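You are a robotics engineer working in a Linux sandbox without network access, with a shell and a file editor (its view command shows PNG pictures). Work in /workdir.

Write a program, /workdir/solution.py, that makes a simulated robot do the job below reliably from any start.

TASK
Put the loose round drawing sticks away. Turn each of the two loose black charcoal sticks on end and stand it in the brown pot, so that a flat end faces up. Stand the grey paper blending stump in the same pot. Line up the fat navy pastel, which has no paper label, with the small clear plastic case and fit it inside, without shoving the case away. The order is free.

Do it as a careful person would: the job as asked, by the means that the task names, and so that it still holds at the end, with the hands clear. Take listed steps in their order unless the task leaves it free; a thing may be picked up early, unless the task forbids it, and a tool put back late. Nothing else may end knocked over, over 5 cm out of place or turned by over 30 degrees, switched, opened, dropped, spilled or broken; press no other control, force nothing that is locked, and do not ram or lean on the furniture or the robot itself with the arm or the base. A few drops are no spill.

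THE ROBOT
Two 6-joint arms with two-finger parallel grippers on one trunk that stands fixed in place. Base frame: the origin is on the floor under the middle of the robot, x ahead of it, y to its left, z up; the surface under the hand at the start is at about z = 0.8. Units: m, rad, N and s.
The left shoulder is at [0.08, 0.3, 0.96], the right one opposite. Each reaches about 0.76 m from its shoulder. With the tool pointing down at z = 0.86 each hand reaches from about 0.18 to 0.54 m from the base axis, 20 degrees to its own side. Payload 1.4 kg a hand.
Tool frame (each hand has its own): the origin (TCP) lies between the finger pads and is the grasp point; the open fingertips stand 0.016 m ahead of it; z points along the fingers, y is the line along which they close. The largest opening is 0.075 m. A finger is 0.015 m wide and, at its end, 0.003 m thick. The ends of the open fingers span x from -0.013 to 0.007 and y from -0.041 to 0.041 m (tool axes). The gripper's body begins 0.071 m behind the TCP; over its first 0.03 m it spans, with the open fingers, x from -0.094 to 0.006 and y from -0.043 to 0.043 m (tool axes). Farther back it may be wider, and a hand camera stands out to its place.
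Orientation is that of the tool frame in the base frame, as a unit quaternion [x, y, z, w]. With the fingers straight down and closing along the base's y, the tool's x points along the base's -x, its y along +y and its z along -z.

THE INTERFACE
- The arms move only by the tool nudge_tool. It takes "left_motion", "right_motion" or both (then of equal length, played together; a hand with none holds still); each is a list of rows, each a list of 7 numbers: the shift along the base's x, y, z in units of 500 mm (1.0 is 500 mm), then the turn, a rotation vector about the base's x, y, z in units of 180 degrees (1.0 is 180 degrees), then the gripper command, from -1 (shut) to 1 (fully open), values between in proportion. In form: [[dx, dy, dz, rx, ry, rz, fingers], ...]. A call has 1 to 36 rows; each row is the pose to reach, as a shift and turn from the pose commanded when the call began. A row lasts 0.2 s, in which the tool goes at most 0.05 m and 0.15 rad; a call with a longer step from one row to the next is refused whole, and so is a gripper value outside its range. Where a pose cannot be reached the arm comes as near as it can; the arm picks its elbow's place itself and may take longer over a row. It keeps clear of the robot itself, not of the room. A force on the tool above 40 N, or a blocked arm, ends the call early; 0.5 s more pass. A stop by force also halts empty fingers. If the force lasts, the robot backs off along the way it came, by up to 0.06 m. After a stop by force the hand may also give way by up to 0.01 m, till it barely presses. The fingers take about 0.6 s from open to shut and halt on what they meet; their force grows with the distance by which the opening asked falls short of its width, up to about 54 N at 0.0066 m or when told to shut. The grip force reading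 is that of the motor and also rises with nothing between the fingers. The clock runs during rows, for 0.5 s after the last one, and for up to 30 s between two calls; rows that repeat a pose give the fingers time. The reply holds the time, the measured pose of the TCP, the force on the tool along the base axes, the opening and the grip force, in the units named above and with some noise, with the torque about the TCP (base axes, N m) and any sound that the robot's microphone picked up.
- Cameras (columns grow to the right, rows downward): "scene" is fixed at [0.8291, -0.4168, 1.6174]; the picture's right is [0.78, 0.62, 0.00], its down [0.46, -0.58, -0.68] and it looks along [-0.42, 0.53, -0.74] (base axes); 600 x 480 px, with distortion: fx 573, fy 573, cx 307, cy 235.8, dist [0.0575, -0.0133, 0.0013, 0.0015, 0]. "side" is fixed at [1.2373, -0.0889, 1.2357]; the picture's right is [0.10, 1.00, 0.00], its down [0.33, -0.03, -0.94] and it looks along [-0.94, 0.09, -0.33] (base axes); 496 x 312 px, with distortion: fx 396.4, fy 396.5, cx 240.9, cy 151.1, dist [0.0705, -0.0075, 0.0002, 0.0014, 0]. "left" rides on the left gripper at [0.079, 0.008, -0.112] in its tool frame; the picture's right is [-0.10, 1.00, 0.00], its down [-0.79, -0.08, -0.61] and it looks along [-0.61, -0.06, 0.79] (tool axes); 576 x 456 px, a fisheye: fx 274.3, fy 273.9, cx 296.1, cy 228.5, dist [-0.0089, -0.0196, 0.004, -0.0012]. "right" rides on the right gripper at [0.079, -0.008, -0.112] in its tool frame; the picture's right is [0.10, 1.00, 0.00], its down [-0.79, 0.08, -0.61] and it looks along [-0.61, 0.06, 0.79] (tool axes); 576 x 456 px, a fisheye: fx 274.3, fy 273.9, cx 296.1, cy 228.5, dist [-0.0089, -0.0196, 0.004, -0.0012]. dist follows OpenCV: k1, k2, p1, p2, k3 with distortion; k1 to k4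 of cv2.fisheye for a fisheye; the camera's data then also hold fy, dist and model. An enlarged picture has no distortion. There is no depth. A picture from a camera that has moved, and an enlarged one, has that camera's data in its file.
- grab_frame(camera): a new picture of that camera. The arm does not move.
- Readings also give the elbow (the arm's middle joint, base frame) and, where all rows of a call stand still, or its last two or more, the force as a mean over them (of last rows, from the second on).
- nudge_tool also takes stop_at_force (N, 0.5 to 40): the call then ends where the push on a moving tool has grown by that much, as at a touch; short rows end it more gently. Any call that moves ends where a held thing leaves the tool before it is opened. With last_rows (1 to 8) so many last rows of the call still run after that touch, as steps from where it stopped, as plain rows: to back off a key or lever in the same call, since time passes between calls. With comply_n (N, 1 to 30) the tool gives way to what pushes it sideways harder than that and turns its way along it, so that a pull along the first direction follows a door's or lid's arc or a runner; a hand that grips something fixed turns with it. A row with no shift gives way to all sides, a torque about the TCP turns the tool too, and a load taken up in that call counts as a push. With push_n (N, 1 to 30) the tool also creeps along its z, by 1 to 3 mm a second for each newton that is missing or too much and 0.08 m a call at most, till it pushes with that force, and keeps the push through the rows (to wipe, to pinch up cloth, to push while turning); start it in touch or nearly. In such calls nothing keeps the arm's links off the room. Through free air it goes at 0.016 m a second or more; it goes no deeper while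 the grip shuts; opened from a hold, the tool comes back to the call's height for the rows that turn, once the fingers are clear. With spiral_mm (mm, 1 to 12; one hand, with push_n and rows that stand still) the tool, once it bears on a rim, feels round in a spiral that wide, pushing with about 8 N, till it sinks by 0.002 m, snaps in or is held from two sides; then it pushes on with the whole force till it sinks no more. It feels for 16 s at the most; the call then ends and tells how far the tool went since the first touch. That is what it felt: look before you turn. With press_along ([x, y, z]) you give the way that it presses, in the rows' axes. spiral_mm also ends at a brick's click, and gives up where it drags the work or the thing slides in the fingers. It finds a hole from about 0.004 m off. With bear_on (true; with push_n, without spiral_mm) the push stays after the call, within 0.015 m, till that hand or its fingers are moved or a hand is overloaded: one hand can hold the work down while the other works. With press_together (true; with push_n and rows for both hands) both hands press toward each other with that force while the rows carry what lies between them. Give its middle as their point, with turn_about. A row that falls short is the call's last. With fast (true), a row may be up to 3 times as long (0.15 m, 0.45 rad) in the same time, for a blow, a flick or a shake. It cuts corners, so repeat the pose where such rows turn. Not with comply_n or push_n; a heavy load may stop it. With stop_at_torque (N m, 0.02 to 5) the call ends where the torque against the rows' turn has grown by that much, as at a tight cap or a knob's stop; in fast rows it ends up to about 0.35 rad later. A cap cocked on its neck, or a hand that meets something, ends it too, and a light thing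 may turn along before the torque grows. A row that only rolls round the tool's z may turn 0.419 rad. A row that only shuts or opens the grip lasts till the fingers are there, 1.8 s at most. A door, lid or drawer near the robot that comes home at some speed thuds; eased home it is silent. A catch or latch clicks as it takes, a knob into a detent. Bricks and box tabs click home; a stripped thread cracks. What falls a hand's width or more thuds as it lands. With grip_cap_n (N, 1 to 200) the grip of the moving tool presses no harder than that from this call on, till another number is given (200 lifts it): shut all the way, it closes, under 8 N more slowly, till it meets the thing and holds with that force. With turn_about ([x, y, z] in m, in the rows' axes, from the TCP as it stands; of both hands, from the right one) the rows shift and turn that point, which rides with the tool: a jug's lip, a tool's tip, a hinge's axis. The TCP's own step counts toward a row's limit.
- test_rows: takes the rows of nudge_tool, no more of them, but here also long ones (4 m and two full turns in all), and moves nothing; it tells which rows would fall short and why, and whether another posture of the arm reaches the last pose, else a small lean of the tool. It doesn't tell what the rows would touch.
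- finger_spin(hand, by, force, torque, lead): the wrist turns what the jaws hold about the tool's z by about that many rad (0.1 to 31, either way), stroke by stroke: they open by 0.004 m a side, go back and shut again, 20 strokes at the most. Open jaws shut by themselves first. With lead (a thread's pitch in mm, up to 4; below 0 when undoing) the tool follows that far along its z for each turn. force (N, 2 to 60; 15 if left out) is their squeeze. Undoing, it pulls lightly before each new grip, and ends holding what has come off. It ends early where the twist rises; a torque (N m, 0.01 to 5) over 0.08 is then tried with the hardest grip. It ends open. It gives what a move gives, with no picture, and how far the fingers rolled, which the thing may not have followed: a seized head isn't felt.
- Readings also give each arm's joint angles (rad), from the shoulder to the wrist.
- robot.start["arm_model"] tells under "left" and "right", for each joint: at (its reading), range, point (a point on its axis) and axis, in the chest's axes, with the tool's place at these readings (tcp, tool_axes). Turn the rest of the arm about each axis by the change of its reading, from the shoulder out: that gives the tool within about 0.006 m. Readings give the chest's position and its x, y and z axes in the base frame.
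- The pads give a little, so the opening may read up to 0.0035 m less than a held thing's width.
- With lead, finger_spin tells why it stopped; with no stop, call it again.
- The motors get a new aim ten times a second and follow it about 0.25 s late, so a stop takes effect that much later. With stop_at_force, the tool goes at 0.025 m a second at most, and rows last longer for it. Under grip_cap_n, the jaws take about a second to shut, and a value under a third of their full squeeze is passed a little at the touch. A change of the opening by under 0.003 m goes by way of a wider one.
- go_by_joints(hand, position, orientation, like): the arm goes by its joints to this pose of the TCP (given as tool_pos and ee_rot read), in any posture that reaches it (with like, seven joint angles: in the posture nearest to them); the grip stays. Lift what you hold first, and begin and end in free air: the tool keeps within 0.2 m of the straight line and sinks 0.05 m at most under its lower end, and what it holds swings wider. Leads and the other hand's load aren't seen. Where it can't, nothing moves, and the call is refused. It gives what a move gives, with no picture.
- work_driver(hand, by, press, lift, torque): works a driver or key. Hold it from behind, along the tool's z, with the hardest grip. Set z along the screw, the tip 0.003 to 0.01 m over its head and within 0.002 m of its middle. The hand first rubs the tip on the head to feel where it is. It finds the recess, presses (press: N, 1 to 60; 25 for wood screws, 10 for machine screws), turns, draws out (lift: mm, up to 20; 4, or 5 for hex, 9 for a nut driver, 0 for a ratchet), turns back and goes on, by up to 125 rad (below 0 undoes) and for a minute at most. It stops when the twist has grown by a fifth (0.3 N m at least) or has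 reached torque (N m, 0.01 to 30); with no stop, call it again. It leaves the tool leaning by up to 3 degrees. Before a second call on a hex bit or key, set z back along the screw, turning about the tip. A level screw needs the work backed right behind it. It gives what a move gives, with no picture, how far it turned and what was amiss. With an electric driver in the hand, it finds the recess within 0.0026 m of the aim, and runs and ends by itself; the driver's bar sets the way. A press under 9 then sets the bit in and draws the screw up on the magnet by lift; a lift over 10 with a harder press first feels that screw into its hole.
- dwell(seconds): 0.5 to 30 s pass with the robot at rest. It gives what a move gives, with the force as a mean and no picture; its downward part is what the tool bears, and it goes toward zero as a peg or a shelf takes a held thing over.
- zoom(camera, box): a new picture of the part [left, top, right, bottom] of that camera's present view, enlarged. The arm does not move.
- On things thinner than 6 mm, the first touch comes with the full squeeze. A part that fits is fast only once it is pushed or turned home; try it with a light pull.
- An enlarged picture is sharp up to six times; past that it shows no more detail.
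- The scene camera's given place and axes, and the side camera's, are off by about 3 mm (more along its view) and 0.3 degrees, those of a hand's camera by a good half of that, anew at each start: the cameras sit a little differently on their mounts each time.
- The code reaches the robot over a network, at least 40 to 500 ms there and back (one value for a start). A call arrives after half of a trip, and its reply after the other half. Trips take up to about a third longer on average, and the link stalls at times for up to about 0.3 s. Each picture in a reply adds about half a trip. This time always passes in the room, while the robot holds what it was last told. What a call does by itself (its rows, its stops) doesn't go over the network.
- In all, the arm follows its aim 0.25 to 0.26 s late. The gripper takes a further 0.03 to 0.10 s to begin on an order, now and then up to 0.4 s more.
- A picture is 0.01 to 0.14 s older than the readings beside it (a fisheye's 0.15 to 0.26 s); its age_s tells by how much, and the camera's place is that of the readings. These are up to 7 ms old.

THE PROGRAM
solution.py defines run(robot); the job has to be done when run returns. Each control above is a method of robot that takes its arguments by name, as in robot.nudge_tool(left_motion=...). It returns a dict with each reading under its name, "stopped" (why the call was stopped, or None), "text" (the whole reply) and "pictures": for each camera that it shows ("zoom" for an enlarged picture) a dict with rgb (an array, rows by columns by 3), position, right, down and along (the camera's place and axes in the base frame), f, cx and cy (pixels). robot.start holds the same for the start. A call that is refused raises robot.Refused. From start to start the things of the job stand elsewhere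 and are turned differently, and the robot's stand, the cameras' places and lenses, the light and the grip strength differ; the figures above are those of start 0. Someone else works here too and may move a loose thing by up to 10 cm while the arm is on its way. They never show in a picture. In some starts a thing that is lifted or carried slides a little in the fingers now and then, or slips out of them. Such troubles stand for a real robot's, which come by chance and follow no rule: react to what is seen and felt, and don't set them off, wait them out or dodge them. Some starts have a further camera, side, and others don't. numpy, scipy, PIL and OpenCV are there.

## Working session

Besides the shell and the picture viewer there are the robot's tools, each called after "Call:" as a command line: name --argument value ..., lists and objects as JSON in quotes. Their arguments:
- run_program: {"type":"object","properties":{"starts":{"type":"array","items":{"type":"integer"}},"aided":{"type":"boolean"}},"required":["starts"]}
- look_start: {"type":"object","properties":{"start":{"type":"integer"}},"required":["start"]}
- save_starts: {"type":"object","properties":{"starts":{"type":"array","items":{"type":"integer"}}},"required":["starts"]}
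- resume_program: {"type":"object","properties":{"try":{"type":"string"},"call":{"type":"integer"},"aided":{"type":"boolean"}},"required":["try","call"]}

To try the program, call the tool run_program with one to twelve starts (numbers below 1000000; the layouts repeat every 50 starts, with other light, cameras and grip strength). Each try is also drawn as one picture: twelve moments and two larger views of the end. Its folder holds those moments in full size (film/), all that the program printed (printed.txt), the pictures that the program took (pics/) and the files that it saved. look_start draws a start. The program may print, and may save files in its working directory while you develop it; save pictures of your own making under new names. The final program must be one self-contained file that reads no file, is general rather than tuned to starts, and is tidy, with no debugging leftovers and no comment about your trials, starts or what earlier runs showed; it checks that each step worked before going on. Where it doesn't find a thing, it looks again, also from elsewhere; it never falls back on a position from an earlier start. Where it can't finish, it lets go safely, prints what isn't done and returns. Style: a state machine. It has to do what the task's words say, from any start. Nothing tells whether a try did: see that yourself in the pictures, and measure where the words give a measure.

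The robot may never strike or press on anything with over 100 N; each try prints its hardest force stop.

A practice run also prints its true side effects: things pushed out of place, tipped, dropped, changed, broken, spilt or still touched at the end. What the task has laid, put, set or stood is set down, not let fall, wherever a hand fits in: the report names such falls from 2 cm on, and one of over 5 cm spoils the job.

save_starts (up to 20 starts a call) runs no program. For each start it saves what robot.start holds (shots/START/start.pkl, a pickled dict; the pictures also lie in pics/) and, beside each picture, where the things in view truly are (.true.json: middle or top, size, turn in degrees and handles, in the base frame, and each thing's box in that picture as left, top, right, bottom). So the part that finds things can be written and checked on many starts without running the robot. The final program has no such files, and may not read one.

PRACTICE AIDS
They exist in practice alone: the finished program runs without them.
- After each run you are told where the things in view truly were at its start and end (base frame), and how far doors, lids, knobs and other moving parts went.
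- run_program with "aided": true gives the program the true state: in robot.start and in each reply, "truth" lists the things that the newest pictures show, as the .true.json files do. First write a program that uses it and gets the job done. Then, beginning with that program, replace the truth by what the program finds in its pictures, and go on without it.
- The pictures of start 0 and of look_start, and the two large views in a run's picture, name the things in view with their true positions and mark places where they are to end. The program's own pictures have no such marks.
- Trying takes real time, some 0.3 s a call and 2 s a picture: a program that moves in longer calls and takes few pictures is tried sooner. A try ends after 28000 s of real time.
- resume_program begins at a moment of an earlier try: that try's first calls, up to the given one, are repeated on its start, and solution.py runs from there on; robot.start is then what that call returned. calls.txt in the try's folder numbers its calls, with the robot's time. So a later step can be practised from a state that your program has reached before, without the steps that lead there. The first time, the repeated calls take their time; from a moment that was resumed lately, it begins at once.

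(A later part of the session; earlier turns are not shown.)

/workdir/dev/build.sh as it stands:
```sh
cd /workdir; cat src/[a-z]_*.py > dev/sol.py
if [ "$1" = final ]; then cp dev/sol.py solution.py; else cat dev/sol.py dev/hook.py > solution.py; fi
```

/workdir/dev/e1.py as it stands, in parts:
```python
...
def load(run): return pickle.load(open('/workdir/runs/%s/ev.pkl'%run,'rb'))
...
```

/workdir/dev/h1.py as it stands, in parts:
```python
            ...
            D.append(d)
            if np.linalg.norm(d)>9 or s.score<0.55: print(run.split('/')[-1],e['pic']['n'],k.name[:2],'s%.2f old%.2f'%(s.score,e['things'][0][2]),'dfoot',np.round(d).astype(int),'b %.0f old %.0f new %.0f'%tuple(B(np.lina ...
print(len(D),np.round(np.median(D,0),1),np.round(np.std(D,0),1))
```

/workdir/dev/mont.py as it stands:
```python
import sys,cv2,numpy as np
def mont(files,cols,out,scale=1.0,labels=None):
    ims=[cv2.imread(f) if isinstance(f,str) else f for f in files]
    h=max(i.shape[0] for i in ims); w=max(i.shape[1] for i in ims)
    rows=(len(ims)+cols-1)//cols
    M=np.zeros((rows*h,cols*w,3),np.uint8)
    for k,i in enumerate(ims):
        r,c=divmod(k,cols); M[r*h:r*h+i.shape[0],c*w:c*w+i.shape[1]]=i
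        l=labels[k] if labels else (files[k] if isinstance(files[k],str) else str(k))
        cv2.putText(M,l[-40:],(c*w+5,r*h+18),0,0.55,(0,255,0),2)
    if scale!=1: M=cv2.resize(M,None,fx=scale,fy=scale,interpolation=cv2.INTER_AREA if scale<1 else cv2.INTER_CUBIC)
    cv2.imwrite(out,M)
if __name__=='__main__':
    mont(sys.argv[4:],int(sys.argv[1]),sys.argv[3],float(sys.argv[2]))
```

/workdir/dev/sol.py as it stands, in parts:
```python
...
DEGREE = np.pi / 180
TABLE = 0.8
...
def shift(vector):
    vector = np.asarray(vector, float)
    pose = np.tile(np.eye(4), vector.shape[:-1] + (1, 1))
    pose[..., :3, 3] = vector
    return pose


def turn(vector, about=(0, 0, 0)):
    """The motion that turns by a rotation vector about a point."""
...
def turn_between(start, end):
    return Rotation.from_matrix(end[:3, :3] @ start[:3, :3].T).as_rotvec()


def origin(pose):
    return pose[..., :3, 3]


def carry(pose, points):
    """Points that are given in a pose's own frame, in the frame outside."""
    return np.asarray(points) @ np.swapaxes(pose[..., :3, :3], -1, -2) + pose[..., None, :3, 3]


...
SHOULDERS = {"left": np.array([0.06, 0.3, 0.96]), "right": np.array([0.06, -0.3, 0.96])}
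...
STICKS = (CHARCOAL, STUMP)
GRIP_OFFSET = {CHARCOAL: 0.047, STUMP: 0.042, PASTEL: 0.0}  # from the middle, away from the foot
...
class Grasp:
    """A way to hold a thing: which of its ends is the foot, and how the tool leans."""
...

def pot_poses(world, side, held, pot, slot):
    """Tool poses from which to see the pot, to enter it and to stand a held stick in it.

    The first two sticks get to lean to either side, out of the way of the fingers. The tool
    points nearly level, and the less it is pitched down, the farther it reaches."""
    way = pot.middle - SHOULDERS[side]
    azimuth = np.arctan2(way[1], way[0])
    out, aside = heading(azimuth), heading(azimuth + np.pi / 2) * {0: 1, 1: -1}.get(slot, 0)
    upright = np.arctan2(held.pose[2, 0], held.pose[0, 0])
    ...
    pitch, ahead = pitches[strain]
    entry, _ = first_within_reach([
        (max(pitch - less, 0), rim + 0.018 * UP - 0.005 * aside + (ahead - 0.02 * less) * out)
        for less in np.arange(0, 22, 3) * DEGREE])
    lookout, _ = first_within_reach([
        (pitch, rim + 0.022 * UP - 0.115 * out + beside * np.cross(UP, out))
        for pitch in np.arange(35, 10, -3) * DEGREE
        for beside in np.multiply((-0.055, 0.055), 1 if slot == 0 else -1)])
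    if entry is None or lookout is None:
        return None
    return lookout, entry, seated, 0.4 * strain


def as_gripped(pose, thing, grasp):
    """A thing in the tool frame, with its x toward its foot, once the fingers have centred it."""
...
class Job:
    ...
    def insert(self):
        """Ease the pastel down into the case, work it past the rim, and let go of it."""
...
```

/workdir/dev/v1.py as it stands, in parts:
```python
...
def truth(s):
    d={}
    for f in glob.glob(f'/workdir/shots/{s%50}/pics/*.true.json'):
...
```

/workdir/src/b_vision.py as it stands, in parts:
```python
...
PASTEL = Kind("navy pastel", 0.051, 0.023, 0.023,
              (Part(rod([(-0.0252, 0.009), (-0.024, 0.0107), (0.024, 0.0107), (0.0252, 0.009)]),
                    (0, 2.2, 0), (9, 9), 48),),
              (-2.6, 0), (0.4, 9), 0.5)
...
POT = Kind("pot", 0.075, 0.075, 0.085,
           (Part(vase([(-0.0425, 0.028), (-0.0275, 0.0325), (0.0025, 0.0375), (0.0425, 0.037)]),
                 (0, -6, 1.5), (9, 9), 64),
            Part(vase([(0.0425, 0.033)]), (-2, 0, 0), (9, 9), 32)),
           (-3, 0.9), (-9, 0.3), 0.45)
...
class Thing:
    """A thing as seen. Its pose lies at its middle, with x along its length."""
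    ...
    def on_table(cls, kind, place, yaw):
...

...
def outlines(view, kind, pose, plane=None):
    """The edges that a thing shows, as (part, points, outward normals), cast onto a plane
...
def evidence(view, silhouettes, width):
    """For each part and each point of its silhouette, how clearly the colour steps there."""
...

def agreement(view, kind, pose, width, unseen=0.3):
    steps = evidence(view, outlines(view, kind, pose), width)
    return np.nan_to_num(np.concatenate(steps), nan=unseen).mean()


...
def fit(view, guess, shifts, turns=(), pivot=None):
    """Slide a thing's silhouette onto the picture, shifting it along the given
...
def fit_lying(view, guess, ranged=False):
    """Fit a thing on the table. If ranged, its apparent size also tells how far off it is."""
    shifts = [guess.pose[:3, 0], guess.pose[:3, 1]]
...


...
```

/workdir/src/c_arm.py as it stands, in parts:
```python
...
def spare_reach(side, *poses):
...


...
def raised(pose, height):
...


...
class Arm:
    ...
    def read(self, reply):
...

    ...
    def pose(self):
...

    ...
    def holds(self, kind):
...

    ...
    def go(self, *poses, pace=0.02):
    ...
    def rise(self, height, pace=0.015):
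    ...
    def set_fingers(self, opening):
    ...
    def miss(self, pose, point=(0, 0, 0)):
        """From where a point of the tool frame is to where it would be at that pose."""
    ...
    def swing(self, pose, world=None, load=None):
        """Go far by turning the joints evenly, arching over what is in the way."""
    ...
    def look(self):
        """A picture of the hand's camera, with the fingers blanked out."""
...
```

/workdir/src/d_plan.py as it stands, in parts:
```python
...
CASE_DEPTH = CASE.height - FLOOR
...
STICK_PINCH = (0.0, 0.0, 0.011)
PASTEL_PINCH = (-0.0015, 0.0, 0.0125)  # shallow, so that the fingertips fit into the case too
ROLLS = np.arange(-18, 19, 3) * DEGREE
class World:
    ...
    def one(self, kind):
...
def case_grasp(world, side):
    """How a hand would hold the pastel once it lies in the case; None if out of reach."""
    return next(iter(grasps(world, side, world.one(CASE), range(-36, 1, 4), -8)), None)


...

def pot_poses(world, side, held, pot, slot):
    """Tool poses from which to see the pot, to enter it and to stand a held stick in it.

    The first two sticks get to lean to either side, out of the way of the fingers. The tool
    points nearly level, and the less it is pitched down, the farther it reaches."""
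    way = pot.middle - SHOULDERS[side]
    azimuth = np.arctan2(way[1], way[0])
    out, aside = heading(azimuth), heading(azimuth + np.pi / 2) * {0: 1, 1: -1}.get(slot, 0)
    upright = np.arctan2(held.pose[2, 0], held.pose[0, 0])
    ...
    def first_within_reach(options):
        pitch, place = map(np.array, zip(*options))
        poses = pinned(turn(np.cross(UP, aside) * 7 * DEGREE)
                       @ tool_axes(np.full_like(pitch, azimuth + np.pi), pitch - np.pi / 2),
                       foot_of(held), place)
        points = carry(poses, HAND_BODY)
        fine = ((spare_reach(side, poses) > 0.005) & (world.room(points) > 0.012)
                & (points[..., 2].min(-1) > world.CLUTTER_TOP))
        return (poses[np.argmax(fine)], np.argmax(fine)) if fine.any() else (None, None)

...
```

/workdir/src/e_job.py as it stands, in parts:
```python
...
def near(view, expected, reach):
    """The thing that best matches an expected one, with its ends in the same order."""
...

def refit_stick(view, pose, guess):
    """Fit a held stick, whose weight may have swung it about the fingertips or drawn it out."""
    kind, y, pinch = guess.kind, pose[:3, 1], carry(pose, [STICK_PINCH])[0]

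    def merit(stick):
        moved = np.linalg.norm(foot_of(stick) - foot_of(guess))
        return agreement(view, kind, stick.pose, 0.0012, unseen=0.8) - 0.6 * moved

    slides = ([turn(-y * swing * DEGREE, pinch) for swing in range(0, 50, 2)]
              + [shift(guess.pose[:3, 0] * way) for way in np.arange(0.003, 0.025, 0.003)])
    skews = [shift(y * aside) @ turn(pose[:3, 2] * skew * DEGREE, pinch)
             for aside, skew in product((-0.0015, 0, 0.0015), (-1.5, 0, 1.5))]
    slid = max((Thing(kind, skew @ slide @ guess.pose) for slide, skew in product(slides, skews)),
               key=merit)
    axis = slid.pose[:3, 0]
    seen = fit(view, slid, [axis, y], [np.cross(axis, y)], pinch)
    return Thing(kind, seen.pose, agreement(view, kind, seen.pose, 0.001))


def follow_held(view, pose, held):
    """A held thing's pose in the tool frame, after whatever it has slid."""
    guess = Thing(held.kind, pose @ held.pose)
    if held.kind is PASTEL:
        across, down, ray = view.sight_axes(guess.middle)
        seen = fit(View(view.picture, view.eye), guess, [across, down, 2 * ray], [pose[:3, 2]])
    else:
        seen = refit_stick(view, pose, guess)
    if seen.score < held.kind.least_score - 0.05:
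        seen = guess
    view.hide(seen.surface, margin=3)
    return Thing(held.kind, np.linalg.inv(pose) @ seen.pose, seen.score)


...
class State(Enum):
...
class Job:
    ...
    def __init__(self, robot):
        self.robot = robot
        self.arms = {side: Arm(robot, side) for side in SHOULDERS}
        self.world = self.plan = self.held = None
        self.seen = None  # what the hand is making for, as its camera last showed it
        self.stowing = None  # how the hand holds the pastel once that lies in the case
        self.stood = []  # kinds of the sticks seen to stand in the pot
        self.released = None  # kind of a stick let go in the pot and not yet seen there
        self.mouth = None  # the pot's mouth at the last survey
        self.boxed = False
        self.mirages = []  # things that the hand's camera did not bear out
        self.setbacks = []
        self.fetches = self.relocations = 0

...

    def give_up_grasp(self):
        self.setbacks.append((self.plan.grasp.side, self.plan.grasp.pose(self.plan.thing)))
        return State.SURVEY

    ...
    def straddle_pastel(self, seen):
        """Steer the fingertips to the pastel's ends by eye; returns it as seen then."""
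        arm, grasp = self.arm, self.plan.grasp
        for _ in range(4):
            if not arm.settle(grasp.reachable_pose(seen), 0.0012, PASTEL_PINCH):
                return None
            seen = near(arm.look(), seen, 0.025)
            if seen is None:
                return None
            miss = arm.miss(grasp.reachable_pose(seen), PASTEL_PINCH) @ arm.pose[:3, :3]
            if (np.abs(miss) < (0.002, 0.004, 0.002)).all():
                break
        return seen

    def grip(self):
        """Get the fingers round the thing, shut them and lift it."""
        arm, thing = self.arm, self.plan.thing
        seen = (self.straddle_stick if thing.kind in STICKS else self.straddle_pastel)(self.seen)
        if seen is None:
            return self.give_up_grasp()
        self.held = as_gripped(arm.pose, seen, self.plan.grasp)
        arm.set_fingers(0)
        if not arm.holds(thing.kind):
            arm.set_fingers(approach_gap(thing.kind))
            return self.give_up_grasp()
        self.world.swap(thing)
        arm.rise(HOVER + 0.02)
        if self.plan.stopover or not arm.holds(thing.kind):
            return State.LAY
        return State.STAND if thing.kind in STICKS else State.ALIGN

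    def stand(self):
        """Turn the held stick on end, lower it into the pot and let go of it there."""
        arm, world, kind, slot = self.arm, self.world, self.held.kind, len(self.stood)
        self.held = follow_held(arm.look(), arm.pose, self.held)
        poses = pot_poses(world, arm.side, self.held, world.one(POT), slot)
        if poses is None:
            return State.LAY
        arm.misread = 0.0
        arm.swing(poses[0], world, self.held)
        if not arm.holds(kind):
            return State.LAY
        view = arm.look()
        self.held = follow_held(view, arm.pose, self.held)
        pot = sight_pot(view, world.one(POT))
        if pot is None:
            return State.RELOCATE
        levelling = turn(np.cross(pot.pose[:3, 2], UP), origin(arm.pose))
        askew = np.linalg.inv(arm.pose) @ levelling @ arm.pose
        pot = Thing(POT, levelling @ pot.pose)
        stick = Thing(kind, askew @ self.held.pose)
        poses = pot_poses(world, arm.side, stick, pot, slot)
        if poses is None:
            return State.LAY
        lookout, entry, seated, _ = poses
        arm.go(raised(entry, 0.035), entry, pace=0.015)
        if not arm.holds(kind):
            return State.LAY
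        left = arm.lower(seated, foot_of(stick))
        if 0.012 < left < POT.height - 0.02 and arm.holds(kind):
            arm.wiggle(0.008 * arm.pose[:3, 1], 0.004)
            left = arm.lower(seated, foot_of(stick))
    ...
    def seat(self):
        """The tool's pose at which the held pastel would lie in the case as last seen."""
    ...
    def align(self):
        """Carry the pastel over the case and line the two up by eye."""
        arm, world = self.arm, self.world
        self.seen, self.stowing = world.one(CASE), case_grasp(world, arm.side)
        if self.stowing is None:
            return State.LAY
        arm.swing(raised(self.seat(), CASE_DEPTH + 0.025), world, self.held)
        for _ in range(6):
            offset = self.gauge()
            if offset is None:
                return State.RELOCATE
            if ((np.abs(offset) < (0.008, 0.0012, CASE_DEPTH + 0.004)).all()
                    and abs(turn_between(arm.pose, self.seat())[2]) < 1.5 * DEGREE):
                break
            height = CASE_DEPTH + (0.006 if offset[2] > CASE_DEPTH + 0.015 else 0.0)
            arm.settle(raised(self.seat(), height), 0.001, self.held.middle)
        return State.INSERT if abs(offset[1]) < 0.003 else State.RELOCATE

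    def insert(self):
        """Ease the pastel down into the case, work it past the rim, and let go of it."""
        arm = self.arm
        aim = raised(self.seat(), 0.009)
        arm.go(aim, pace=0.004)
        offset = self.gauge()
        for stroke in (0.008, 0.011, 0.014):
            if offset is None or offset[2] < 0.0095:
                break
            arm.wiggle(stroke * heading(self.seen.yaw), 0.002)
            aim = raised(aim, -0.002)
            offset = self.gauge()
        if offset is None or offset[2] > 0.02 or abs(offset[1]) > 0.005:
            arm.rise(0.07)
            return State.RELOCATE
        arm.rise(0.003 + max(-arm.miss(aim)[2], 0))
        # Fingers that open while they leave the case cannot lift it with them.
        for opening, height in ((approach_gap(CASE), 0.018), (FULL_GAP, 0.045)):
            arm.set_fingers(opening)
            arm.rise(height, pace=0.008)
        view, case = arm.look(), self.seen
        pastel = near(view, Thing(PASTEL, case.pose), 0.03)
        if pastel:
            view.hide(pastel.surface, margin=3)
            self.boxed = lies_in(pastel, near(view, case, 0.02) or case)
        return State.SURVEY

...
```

View /tmp/m.png

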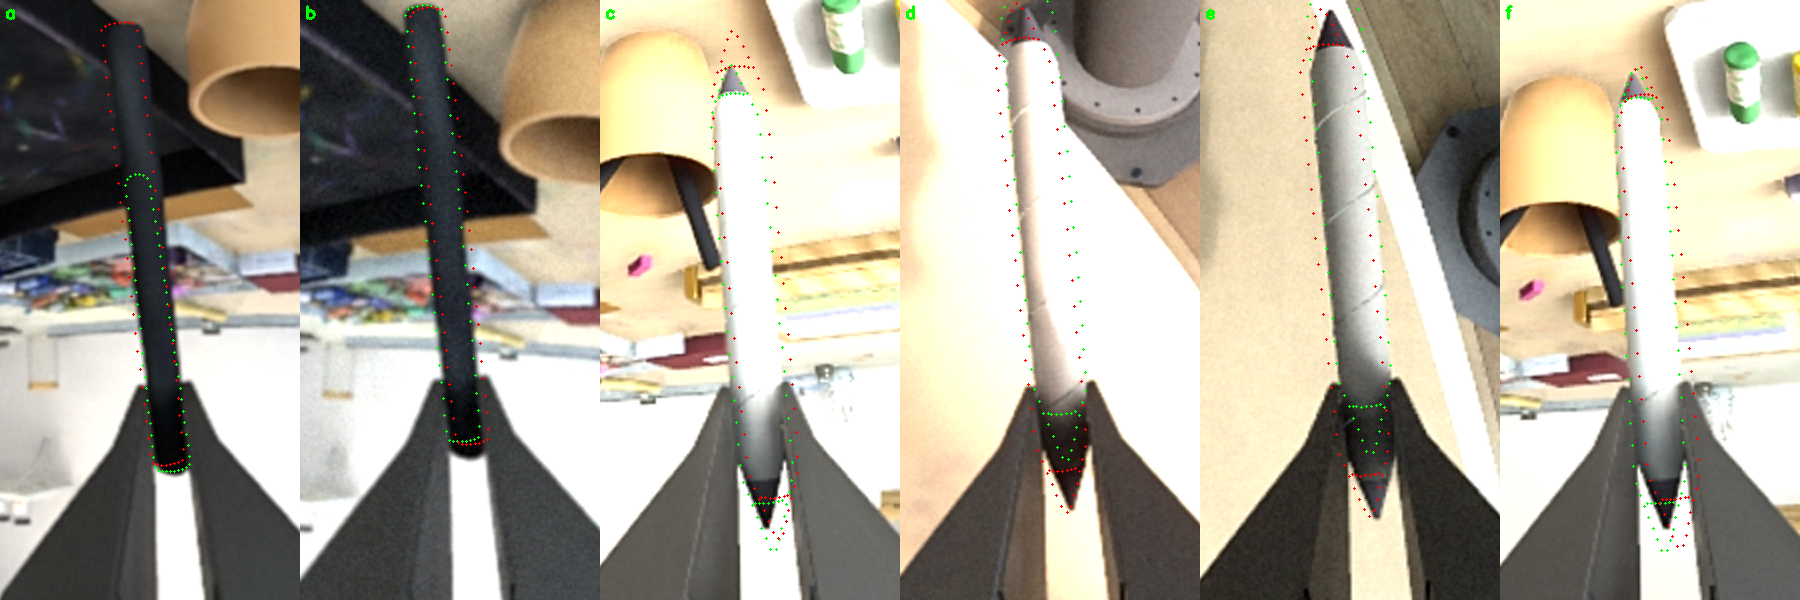

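```bash
cd /workdir && python3 - <<'E'
def sub(f,a,b,n=1):
    s=open(f).read(); assert s.count(a)>=1,(f,a); assert n==0 or s.count(a)==n,(f,a,s.count(a)); open(f,'w').write(s.replace(a,b))
V,A,P,J='src/b_vision.py','src/c_arm.py','src/d_plan.py','src/e_job.py'
sub(V,'''def agreement(view, kind, pose, width, unseen=0.3):
    steps = evidence(view, outlines(view, kind, pose), width)
    return np.nan_to_num(np.concatenate(steps), nan=unseen).mean()''','''def agreement(view, kind, pose, width):
    steps = evidence(view, outlines(view, kind, pose), width)
    return np.nan_to_num(np.concatenate(steps), nan=0.3).mean()''')
s=open(J).read(); i=s.index('def refit_stick'); j=s.index('def follow_held')
s=s[:i]+'''def refit_stick(view, pose, guess):
    """Fit a held stick, whose weight may have swung it about the fingertips or drawn it out."""
    kind, y, pinch = guess.kind, pose[:3, 1], carry(pose, [STICK_PINCH])[0]

    def refined(start):
        axis = start[:3, 0]
        stick = fit(view, Thing(kind, start), [axis, y], [y, np.cross(axis, y)], pinch)
        return Thing(kind, stick.pose, agreement(view, kind, stick.pose, 0.001))

    slides = ([turn(-y * swing * DEGREE, pinch) for swing in range(4, 42, 2)]
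              + [shift(guess.pose[:3, 0] * way) for way in np.arange(0.006, 0.02, 0.003)])
    skews = [shift(y * aside) @ turn(pose[:3, 2] * skew * DEGREE, pinch)
             for aside, skew in product((-0.0015, 0, 0.0015), (-1.5, 0, 1.5))]
    still = refined(guess.pose)
    slid = refined(max((skew @ slide @ guess.pose for slide, skew in product(slides, skews)),
                       key=lambda start: agreement(view, kind, start, 0.0012)))
    return slid if slid.score > max(still.score + 0.07, 0.55) else still


'''+s[j:]
open(J,'w').write(s)
E
sh dev/build.sh; sed -i 's/np.linalg.norm(d)>9/np.linalg.norm(d)>5/' dev/h1.py;  python3 dev/h1.py 013 012 010
```

```text
013_start13 16 ch s0.48 old0.00 dfoot [0 3 2] b 18 old 18 new 19 wt 73 true 75 0.1s
013_start13 164 bl s0.62 old0.68 dfoot [-1  1 -7] b 19 old 22 new 19 wt 74 true 83 0.2s
013_start25 17 ch s0.72 old0.74 dfoot [-1  1 -8] b 20 old 21 new 18 wt 60 true 61 0.2s
013_start25 127 ch s0.75 old0.75 dfoot [1 0 7] b 17 old 17 new 20 wt 82 true 83 0.2s
013_start30 72 bl s0.58 old0.00 dfoot [-9 -3 18] b 21 old 21 new 32 wt 87 true 83 0.2s
013_start30 85 bl s0.63 old0.67 dfoot [ 0  1 -5] b 32 old 38 new 35 wt 89 true 80 0.3s
013_start38 129 ch s0.80 old0.78 dfoot [ 0  1 10] b 22 old 23 new 28 wt 82 true 80 0.1s
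013_start39 50 ch s0.79 old0.78 dfoot [ 1  0 10] b 22 old 24 new 29 wt 81 true 80 0.1s
013_start39 73 ch s0.78 old0.78 dfoot [0 0 5] b 14 old 14 new 17 wt 75 true 74 0.1s
013_start43 15 ch s0.77 old0.77 dfoot [1 0 5] b 14 old 11 new 13 wt 1 true 4 0.2s
012_start1 18 ch s0.84 old0.78 dfoot [1 0 9] b 15 old 15 new 19 wt 78 true 77 0.2s
012_start10 17 ch s0.49 old0.00 dfoot [ 2 -2  3] b 17 old 17 new 19 wt 74 true 74 0.1s
012_start10 45 bl s0.67 old0.65 dfoot [0 0 5] b 18 old 15 new 18 wt 2 true 6 0.2s
012_start10 47 bl s0.64 old0.67 dfoot [0 0 9] b 15 old 13 new 18 wt 73 true 78 0.3s
012_start14 81 bl s0.66 old0.00 dfoot [-1  3 -4] b 19 old 19 new 17 wt 1 true 7 0.3s
012_start14 83 bl s0.71 old0.74 dfoot [0 0 5] b 19 old 17 new 19 wt 75 true 75 0.3s
012_start18 109 bl s0.71 old0.00 dfoot [ 0  0 10] b 22 old 22 new 27 wt 3 true 7 0.3s
012_start21 147 ch s0.89 old0.80 dfoot [ 5 -2 34] b 22 old 22 new 35 wt 13 true 5 0.2s
012_start5 72 bl s0.70 old0.00 dfoot [0 1 5] b 19 old 19 new 22 wt 75 true 73 0.3s
012_start7 178 bl s0.70 old0.00 dfoot [ 0  1 10] b 22 old 22 new 27 wt 4 true 8 0.3s
010_start0 16 ch s0.81 old0.76 dfoot [2 0 7] b 23 old 23 new 27 wt 4 true 5 0.1s
010_start0 18 ch s0.72 old0.69 dfoot [2 0 5] b 23 old 24 new 26 wt 78 true 83 0.1s
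010_start0 21 ch s0.77 old0.72 dfoot [2 0 5] b 24 old 25 new 27 wt 82 true 83 0.1s
010_start0 46 ch s0.69 old0.67 dfoot [2 0 6] b 23 old 23 new 26 wt 80 true 83 0.1s
010_start0 49 ch s0.76 old0.73 dfoot [2 0 5] b 23 old 23 new 25 wt 83 true 80 0.1s
010_start2 44 ch s0.75 old0.73 dfoot [2 0 7] b 17 old 16 new 19 wt 83 true 83 0.1s
010_start2 100 bl s0.72 old0.00 dfoot [ 4 -1 -3] b 23 old 23 new 20 wt 2 true 6 0.2s
010_start3 17 ch s0.80 old0.81 dfoot [2 1 6] b 15 old 15 new 18 wt 3 true 6 0.1s
010_start3 19 ch s0.74 old0.74 dfoot [  0  -1 -10] b 15 old 15 new 10 wt 66 true 74 0.1s
010_start3 22 ch s0.82 old0.79 dfoot [ 4  1 17] b 15 old 15 new 23 wt 74 true 83 0.1s
010_start3 71 bl s0.58 old0.67 dfoot [ -1   1 -11] b 18 old 21 new 16 wt 73 true 80 0.2s
010_start4 17 ch s0.74 old0.70 dfoot [2 0 5] b 24 old 24 new 26 wt 77 true 75 0.1s
010_start4 53 ch s0.82 old0.81 dfoot [ 1  0 -5] b 22 old 25 new 22 wt 5 true 6 0.1s
010_start4 58 ch s0.77 old0.76 dfoot [2 0 5] b 25 old 24 new 26 wt 81 true 83 0.1s
010_start4 63 ch s0.83 old0.81 dfoot [2 0 7] b 25 old 25 new 27 wt 11 true 7 0.1s
010_start4 69 ch s0.72 old0.71 dfoot [2 0 5] b 25 old 24 new 25 wt 81 true 80 0.1s
010_start5 15 ch s0.81 old0.80 dfoot [ 2 -1  6] b 24 old 25 new 27 wt 4 true 7 0.2s
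010_start5 17 ch s0.75 old0.75 dfoot [ 0  0 -6] b 25 old 25 new 22 wt 76 true 80 0.2s
175 [0.1 0.  0.5] [1.2 0.7 4.6]
```

```bash
cd /workdir && cat > /tmp/z.py <<'E'
import sys,glob; sys.path.insert(0,'/workdir/dev')
from e1 import *
def cam(p,eye): 
    m=shift(eye); m[:3,:3]=np.array([p['right'],p['down'],p['along']]).T; return m
R={}
for run in sorted(glob.glob('/workdir/runs/013*')):
    s=int(run.split('start')[1]); st=pickle.load(open('/workdir/shots/%d/start.pkl'%s,'rb')); M={}
    for sd in('left','right'):
        T=shift(st[sd+'_tool_pos'])@turn(Rotation.from_quat(st[sd+'_ee_rot']).as_rotvec()); p=st['pictures'][sd]; M[sd]=np.linalg.inv(T)@cam(p,p['position'])
    if s==13: print(np.round(M['left'],4),np.round(M['right'],4))
    for e in load(run.split('/')[-1]):
        if e['tag']=='held':
            c=cam(e['pic'],e['eye']); T=min((c@np.linalg.inv(m) for m in M.values()),key=lambda T:np.linalg.norm(turn_between(T,e['tool'])))
            k='pastel' if e['exp'][0]==PASTEL.name else 'level' if e['tool'][2,2]>-0.75 else 'down'
            R.setdefault(k,[]).append(np.r_[(origin(T)-origin(e['tool']))*1e3,turn_between(e['tool'],T)@T[:3,:3]/DEGREE])
for k,r in R.items(): print(k,len(r),np.round(np.mean(r,0),2),np.round(np.std(r,0),2),np.round(np.abs(r).max(0),1))
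E
python3 /tmp/z.py
```

```text
[[-9.570e-02 -7.864e-01 -6.103e-01  7.840e-02]
 [ 9.954e-01 -7.520e-02 -5.920e-02  6.200e-03]
 [ 6.000e-04 -6.131e-01  7.899e-01 -1.128e-01]
 [ 0.000e+00  0.000e+00  0.000e+00  1.000e+00]] [[ 9.980e-02 -7.861e-01 -6.099e-01  7.980e-02]
 [ 9.950e-01  7.920e-02  6.070e-02 -8.700e-03]
 [ 6.000e-04 -6.129e-01  7.902e-01 -1.119e-01]
 [ 0.000e+00  0.000e+00  0.000e+00  1.000e+00]]
down 33 [-0.38 -0.22 -0.   -0.02 -0.02 -0.02] [0.97 1.18 0.46 0.1  0.09 0.07] [3.  2.3 1.7 0.2 0.2 0.3]
level 33 [ 0.04 -0.11 -0.07 -0.01  0.05 -0.01] [0.69 0.16 1.33 0.1  0.15 0.07] [1.4 0.5 6.8 0.3 0.7 0.2]
pastel 50 [ 0.26 -0.08  0.16 -0.02  0.01  0.02] [0.87 0.75 0.3  0.09 0.08 0.05] [1.6 1.8 0.9 0.2 0.2 0.2]
```

```bash
cd /workdir && python3 - <<'E'
def sub(f,a,b,n=1):
    s=open(f).read(); assert s.count(a)>=1,(f,a); assert n==0 or s.count(a)==n,(f,a,s.count(a)); open(f,'w').write(s.replace(a,b))
V,A,P,J='src/b_vision.py','src/c_arm.py','src/d_plan.py','src/e_job.py'
s=open(J).read(); i=s.index('def refit_stick'); j=s.index('def follow_held')
s=s[:i]+'''def refit_stick(view, pose, guess):
    """Fit a held stick, whose weight may have swung it about the fingertips or drawn it out."""
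    kind, axis, y = guess.kind, guess.pose[:3, 0], pose[:3, 1]
    pinch = carry(pose, [STICK_PINCH])[0]
    slides = ([turn(-y * swing * DEGREE, pinch) for swing in range(4, 42, 2)]
              + [shift(axis * way) for way in np.arange(0.006, 0.02, 0.002)])
    skews = [shift(y * aside) @ turn(pose[:3, 2] * skew * DEGREE, pinch)
             for aside, skew in product((-0.0015, 0, 0.0015), (-1.5, 0, 1.5))]
    start = max((skew @ slide @ guess.pose for slide, skew in product(slides, skews)),
                key=lambda moved: agreement(view, kind, moved, 0.0012))
    still = fit(view, guess, [axis, y], [y, np.cross(axis, y)], origin(pose))
    slid = fit(view, Thing(kind, start), [y], [np.cross(start[:3, 0], y)], pinch)
    for stick in (still, slid):
        stick.score = agreement(view, kind, stick.pose, 0.001)
    return slid if slid.score > max(still.score + 0.06, 0.55) else still


'''+s[j:]
open(J,'w').write(s)
E
sh dev/build.sh; python3 dev/h1.py 013 012 010
```

```text
013_start13 16 ch s0.48 old0.00 dfoot [ 0  2 -2] b 18 old 18 new 17 wt 71 true 75 0.1s
013_start30 72 bl s0.59 old0.00 dfoot [-8 -2 17] b 21 old 21 new 31 wt 86 true 83 0.2s
012_start10 17 ch s0.49 old0.00 dfoot [ 1 -2  1] b 17 old 17 new 18 wt 73 true 74 0.1s
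012_start7 178 bl s0.70 old0.00 dfoot [0 1 9] b 22 old 22 new 26 wt 3 true 8 0.2s
010_start0 16 ch s0.81 old0.76 dfoot [2 0 6] b 23 old 23 new 26 wt 3 true 5 0.2s
010_start0 46 ch s0.69 old0.67 dfoot [2 0 9] b 23 old 23 new 27 wt 81 true 83 0.1s
010_start2 44 ch s0.74 old0.73 dfoot [2 0 5] b 17 old 16 new 18 wt 83 true 83 0.1s
010_start3 80 bl s0.63 old0.00 dfoot [0 1 5] b 20 old 20 new 22 wt 80 true 83 0.3s
010_start4 17 ch s0.73 old0.70 dfoot [2 0 7] b 24 old 24 new 26 wt 78 true 75 0.1s
010_start4 41 ch s0.80 old0.80 dfoot [ 1  0 -6] b 18 old 23 new 20 wt 1 true 7 0.1s
010_start4 53 ch s0.81 old0.81 dfoot [ 1  0 -5] b 22 old 25 new 22 wt 5 true 6 0.1s
010_start4 58 ch s0.77 old0.76 dfoot [2 0 5] b 25 old 24 new 26 wt 81 true 83 0.1s
010_start4 63 ch s0.83 old0.81 dfoot [2 0 7] b 25 old 25 new 27 wt 11 true 7 0.1s
010_start4 164 bl s0.68 old0.00 dfoot [0 2 5] b 19 old 19 new 21 wt 2 true 5 0.2s
175 [0. 0. 0.] [1.1 0.5 2.4]
```

```bash
cd /workdir && cat > /tmp/z.py <<'E'
import sys,glob; sys.path.insert(0,'/workdir/dev')
from v1 import *
import inspect
src=inspect.getsource(sol.pot_poses).replace('> 0.005','> M').replace("    if entry is None or lookout is None:\n        return None\n    return lookout, entry, seated, 0.4 * strain","    return ('E' if entry is None else '')+('L' if lookout is None else '')+str(strain)")
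g=dict(vars(sol)); exec(src,g)
class W:
    CLUTTER_TOP=TABLE+0.025
    def room(s,p): return np.ones(len(p))
print('dist', *['b%d/M%d'%(b,m) for b in(14,22) for m in (0,5,15)])
for d in np.arange(0.66,0.86,0.02):
    o='%.2f '%d
    for kind in STICKS:
      for b in (14,22):
        th=Thing.on_table(kind,(0.4,0.3),0.); gr=Grasp('left',0,b*DEGREE,0,GRIP_OFFSET[kind],0); held=as_gripped(gr.pose(th),th,gr)
        for m in (0,0.005,0.015):
            g['M']=m; o+='%5s'%g['pot_poses'](W(),'left',held,Thing.on_table(POT,(0.06+d,0.3),0.),0)
        o+=' |'
    print(o)
D=[]
for s in range(50):
    p=truth(s)[POT][0][0]; D.append([np.linalg.norm((p-SHOULDERS[sd])[:2]) for sd in SHOULDERS])
D=np.array(D); print(np.round(np.sort(D.min(1))[::-1][:14],3), np.round(np.percentile(D.max(1),[10,50,90]),3))
E
python3 /tmp/z.py
```

```text
dist b14/M0 b14/M5 b14/M15 b22/M0 b22/M5 b22/M15
0.66     0    0    0 |    0    0    0 |    0    0    0 |    0    0    0 |
0.68     0    0    0 |    0    0    0 |    0    0    0 |    0    0    0 |
0.70     0    0    0 |    0    0    0 |    0    0    0 |    0    0    0 |
0.72     0    0    0 |    0    0    1 |    0    0    0 |    0    0    1 |
0.74     0    0    1 |    2    2    4 |    0    0    1 |    2    3    4 |
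0.76     1    2    4 |    4    5    6 |    2    3    4 |    4    5    6 |
0.78     4    5    8 |    7    7    9 |    5    5   10 |    7    8    9 |
0.80    11 None None |   10   10 None |   11 None None |   10   11 None |
0.82  None None None | None None None | None None None | None None None |
0.84  None None None | None None None | None None None | None None None |
[0.77  0.767 0.765 0.765 0.757 0.754 0.747 0.747 0.745 0.744 0.742 0.741
 0.741 0.74 ] [0.677 0.748 0.816]
```

```bash
cd /workdir && python3 - <<'E'
def sub(f,a,b,n=1):
    s=open(f).read(); assert s.count(a)>=1,(f,a); assert n==0 or s.count(a)==n,(f,a,s.count(a)); open(f,'w').write(s.replace(a,b))
V,A,P,J='src/b_vision.py','src/c_arm.py','src/d_plan.py','src/e_job.py'
sub(P,'def pot_poses(world, side, held, pot, slot):','def pot_poses(world, side, held, pot, slot, margin=0.005):')
sub(P,'spare_reach(side, poses) > 0.005)','spare_reach(side, poses) > margin)')
sub(P,'return lookout, entry, seated, 0.4 * strain','return lookout, entry, seated, 0.3 * strain + 0.6 * max(strain - 5, 0)**2')
sub(P,'PASTEL_PINCH = (-0.0015, 0.0, 0.0125)','PASTEL_PINCH = (-0.003, 0.0, 0.014)')
sub(P,'range(-36, 1, 4), -8)','range(-36, 1, 4), -12)')
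sub(J,'poses = pot_poses(world, arm.side, stick, pot, slot)\n        if poses is None:\n','poses = pot_poses(world, arm.side, stick, pot, slot, margin=0.002)\n        if poses is None:\n            self.note_setback()\n')
sub(J,'poses = pot_poses(world, arm.side, self.held, world.one(POT), slot)\n        if poses is None:\n','poses = pot_poses(world, arm.side, self.held, world.one(POT), slot, margin=0.002)\n        if poses is None:\n            self.note_setback()\n')
sub(J,'''    def give_up_grasp(self):
        self.setbacks.append((self.plan.grasp.side, self.plan.grasp.pose(self.plan.thing)))
''','''    def note_setback(self):
        self.setbacks.append((self.plan.grasp.side, self.plan.grasp.pose(self.plan.thing)))

    def give_up_grasp(self):
        self.note_setback()
''')
sub(J,'''            seen = near(arm.look(), seen, 0.025)
            if seen is None:
                return None
            miss''','''            view = arm.look()
            tracked = fit_lying(view, seen, ranged=True)  # quick, as the arm sags while it waits
            seen = tracked if tracked.score > 0.75 else near(view, seen, 0.025)
            if seen is None:
                return None
            miss''')
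sub(J,'''        self.held = as_gripped(arm.pose, seen, self.plan.grasp)
        arm.set_fingers(0)
''','''        arm.set_fingers(0)
        self.held = as_gripped(arm.pose, seen, self.plan.grasp)
''')
s=open(J).read(); i=s.index('    def insert(self)'); j=s.index('        # Fingers that open while')
s=s[:i]+'''    def insert(self):
        """Ease the pastel down till the rim is level with its middle, and let go of it there.
        Any deeper, the tapering fingers would wedge in the case."""
        arm = self.arm
        aim = raised(self.seat(), CASE_DEPTH - PASTEL.height / 2)
        arm.go(aim, pace=0.004)
        short = -arm.miss(aim, self.held.middle)
        if not arm.holds(PASTEL):
            return State.LAY
        if (short[2] > 0.007 or abs(short @ self.seen.pose[:3, 1]) > 0.004) and self.retries < 2:
            self.retries += 1
            arm.rise(0.025, pace=0.008)
            return State.ALIGN
        if short[2] > 0.002:
            arm.rise(short[2])
'''+s[j:]
open(J,'w').write(s)
sub(J,'self.relocations','self.retries',0)
sub(J,'''        arm.swing(raised(self.seat(), CASE_DEPTH + 0.025), world, self.held)
''','''        arm.swing(raised(self.seat(), CASE_DEPTH + 0.025), world, self.held)
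''')
E
grep -n "retries" src/e_job.py; sed -n '/def align/,/def insert/p' src/e_job.py
```

```text
131:        self.fetches = self.retries = 0
248:        self.retries = 0
415:        if (short[2] > 0.007 or abs(short @ self.seen.pose[:3, 1]) > 0.004) and self.retries < 2:
416:            self.retries += 1
436:        self.retries += 1
437:        if self.retries > 2 or not arm.holds(self.held.kind):
    def align(self):
        """Carry the pastel over the case and line the two up by eye."""
        arm, world = self.arm, self.world
        self.seen, self.stowing = world.one(CASE), case_grasp(world, arm.side)
        if self.stowing is None:
            return State.LAY
        arm.swing(raised(self.seat(), CASE_DEPTH + 0.025), world, self.held)
        for _ in range(6):
            offset = self.gauge()
            if offset is None:
                return State.RELOCATE
            if ((np.abs(offset) < (0.008, 0.0012, CASE_DEPTH + 0.004)).all()
                    and abs(turn_between(arm.pose, self.seat())[2]) < 1.5 * DEGREE):
                break
            height = CASE_DEPTH + (0.006 if offset[2] > CASE_DEPTH + 0.015 else 0.0)
            arm.settle(raised(self.seat(), height), 0.001, self.held.middle)
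        return State.INSERT if abs(offset[1]) < 0.003 else State.RELOCATE

    def insert(self):
```

```bash
cd /workdir && python3 - <<'E'
def sub(f,a,b,n=1):
    s=open(f).read(); assert s.count(a)>=1,(f,a); assert n==0 or s.count(a)==n,(f,a,s.count(a)); open(f,'w').write(s.replace(a,b))
V,A,P,J='src/b_vision.py','src/c_arm.py','src/d_plan.py','src/e_job.py'
sub(J,'Ease the pastel down till the rim is level with its middle, and let go of it there.','Ease the pastel down till its lower half is in the case, and let go of it there.')
sub(J,'CASE_DEPTH - PASTEL.height / 2)','0.0125)')
E
sh dev/build.sh; python3 -c "import sys; sys.path.insert(0,'dev'); import sol"
```

```text
(no output)
```

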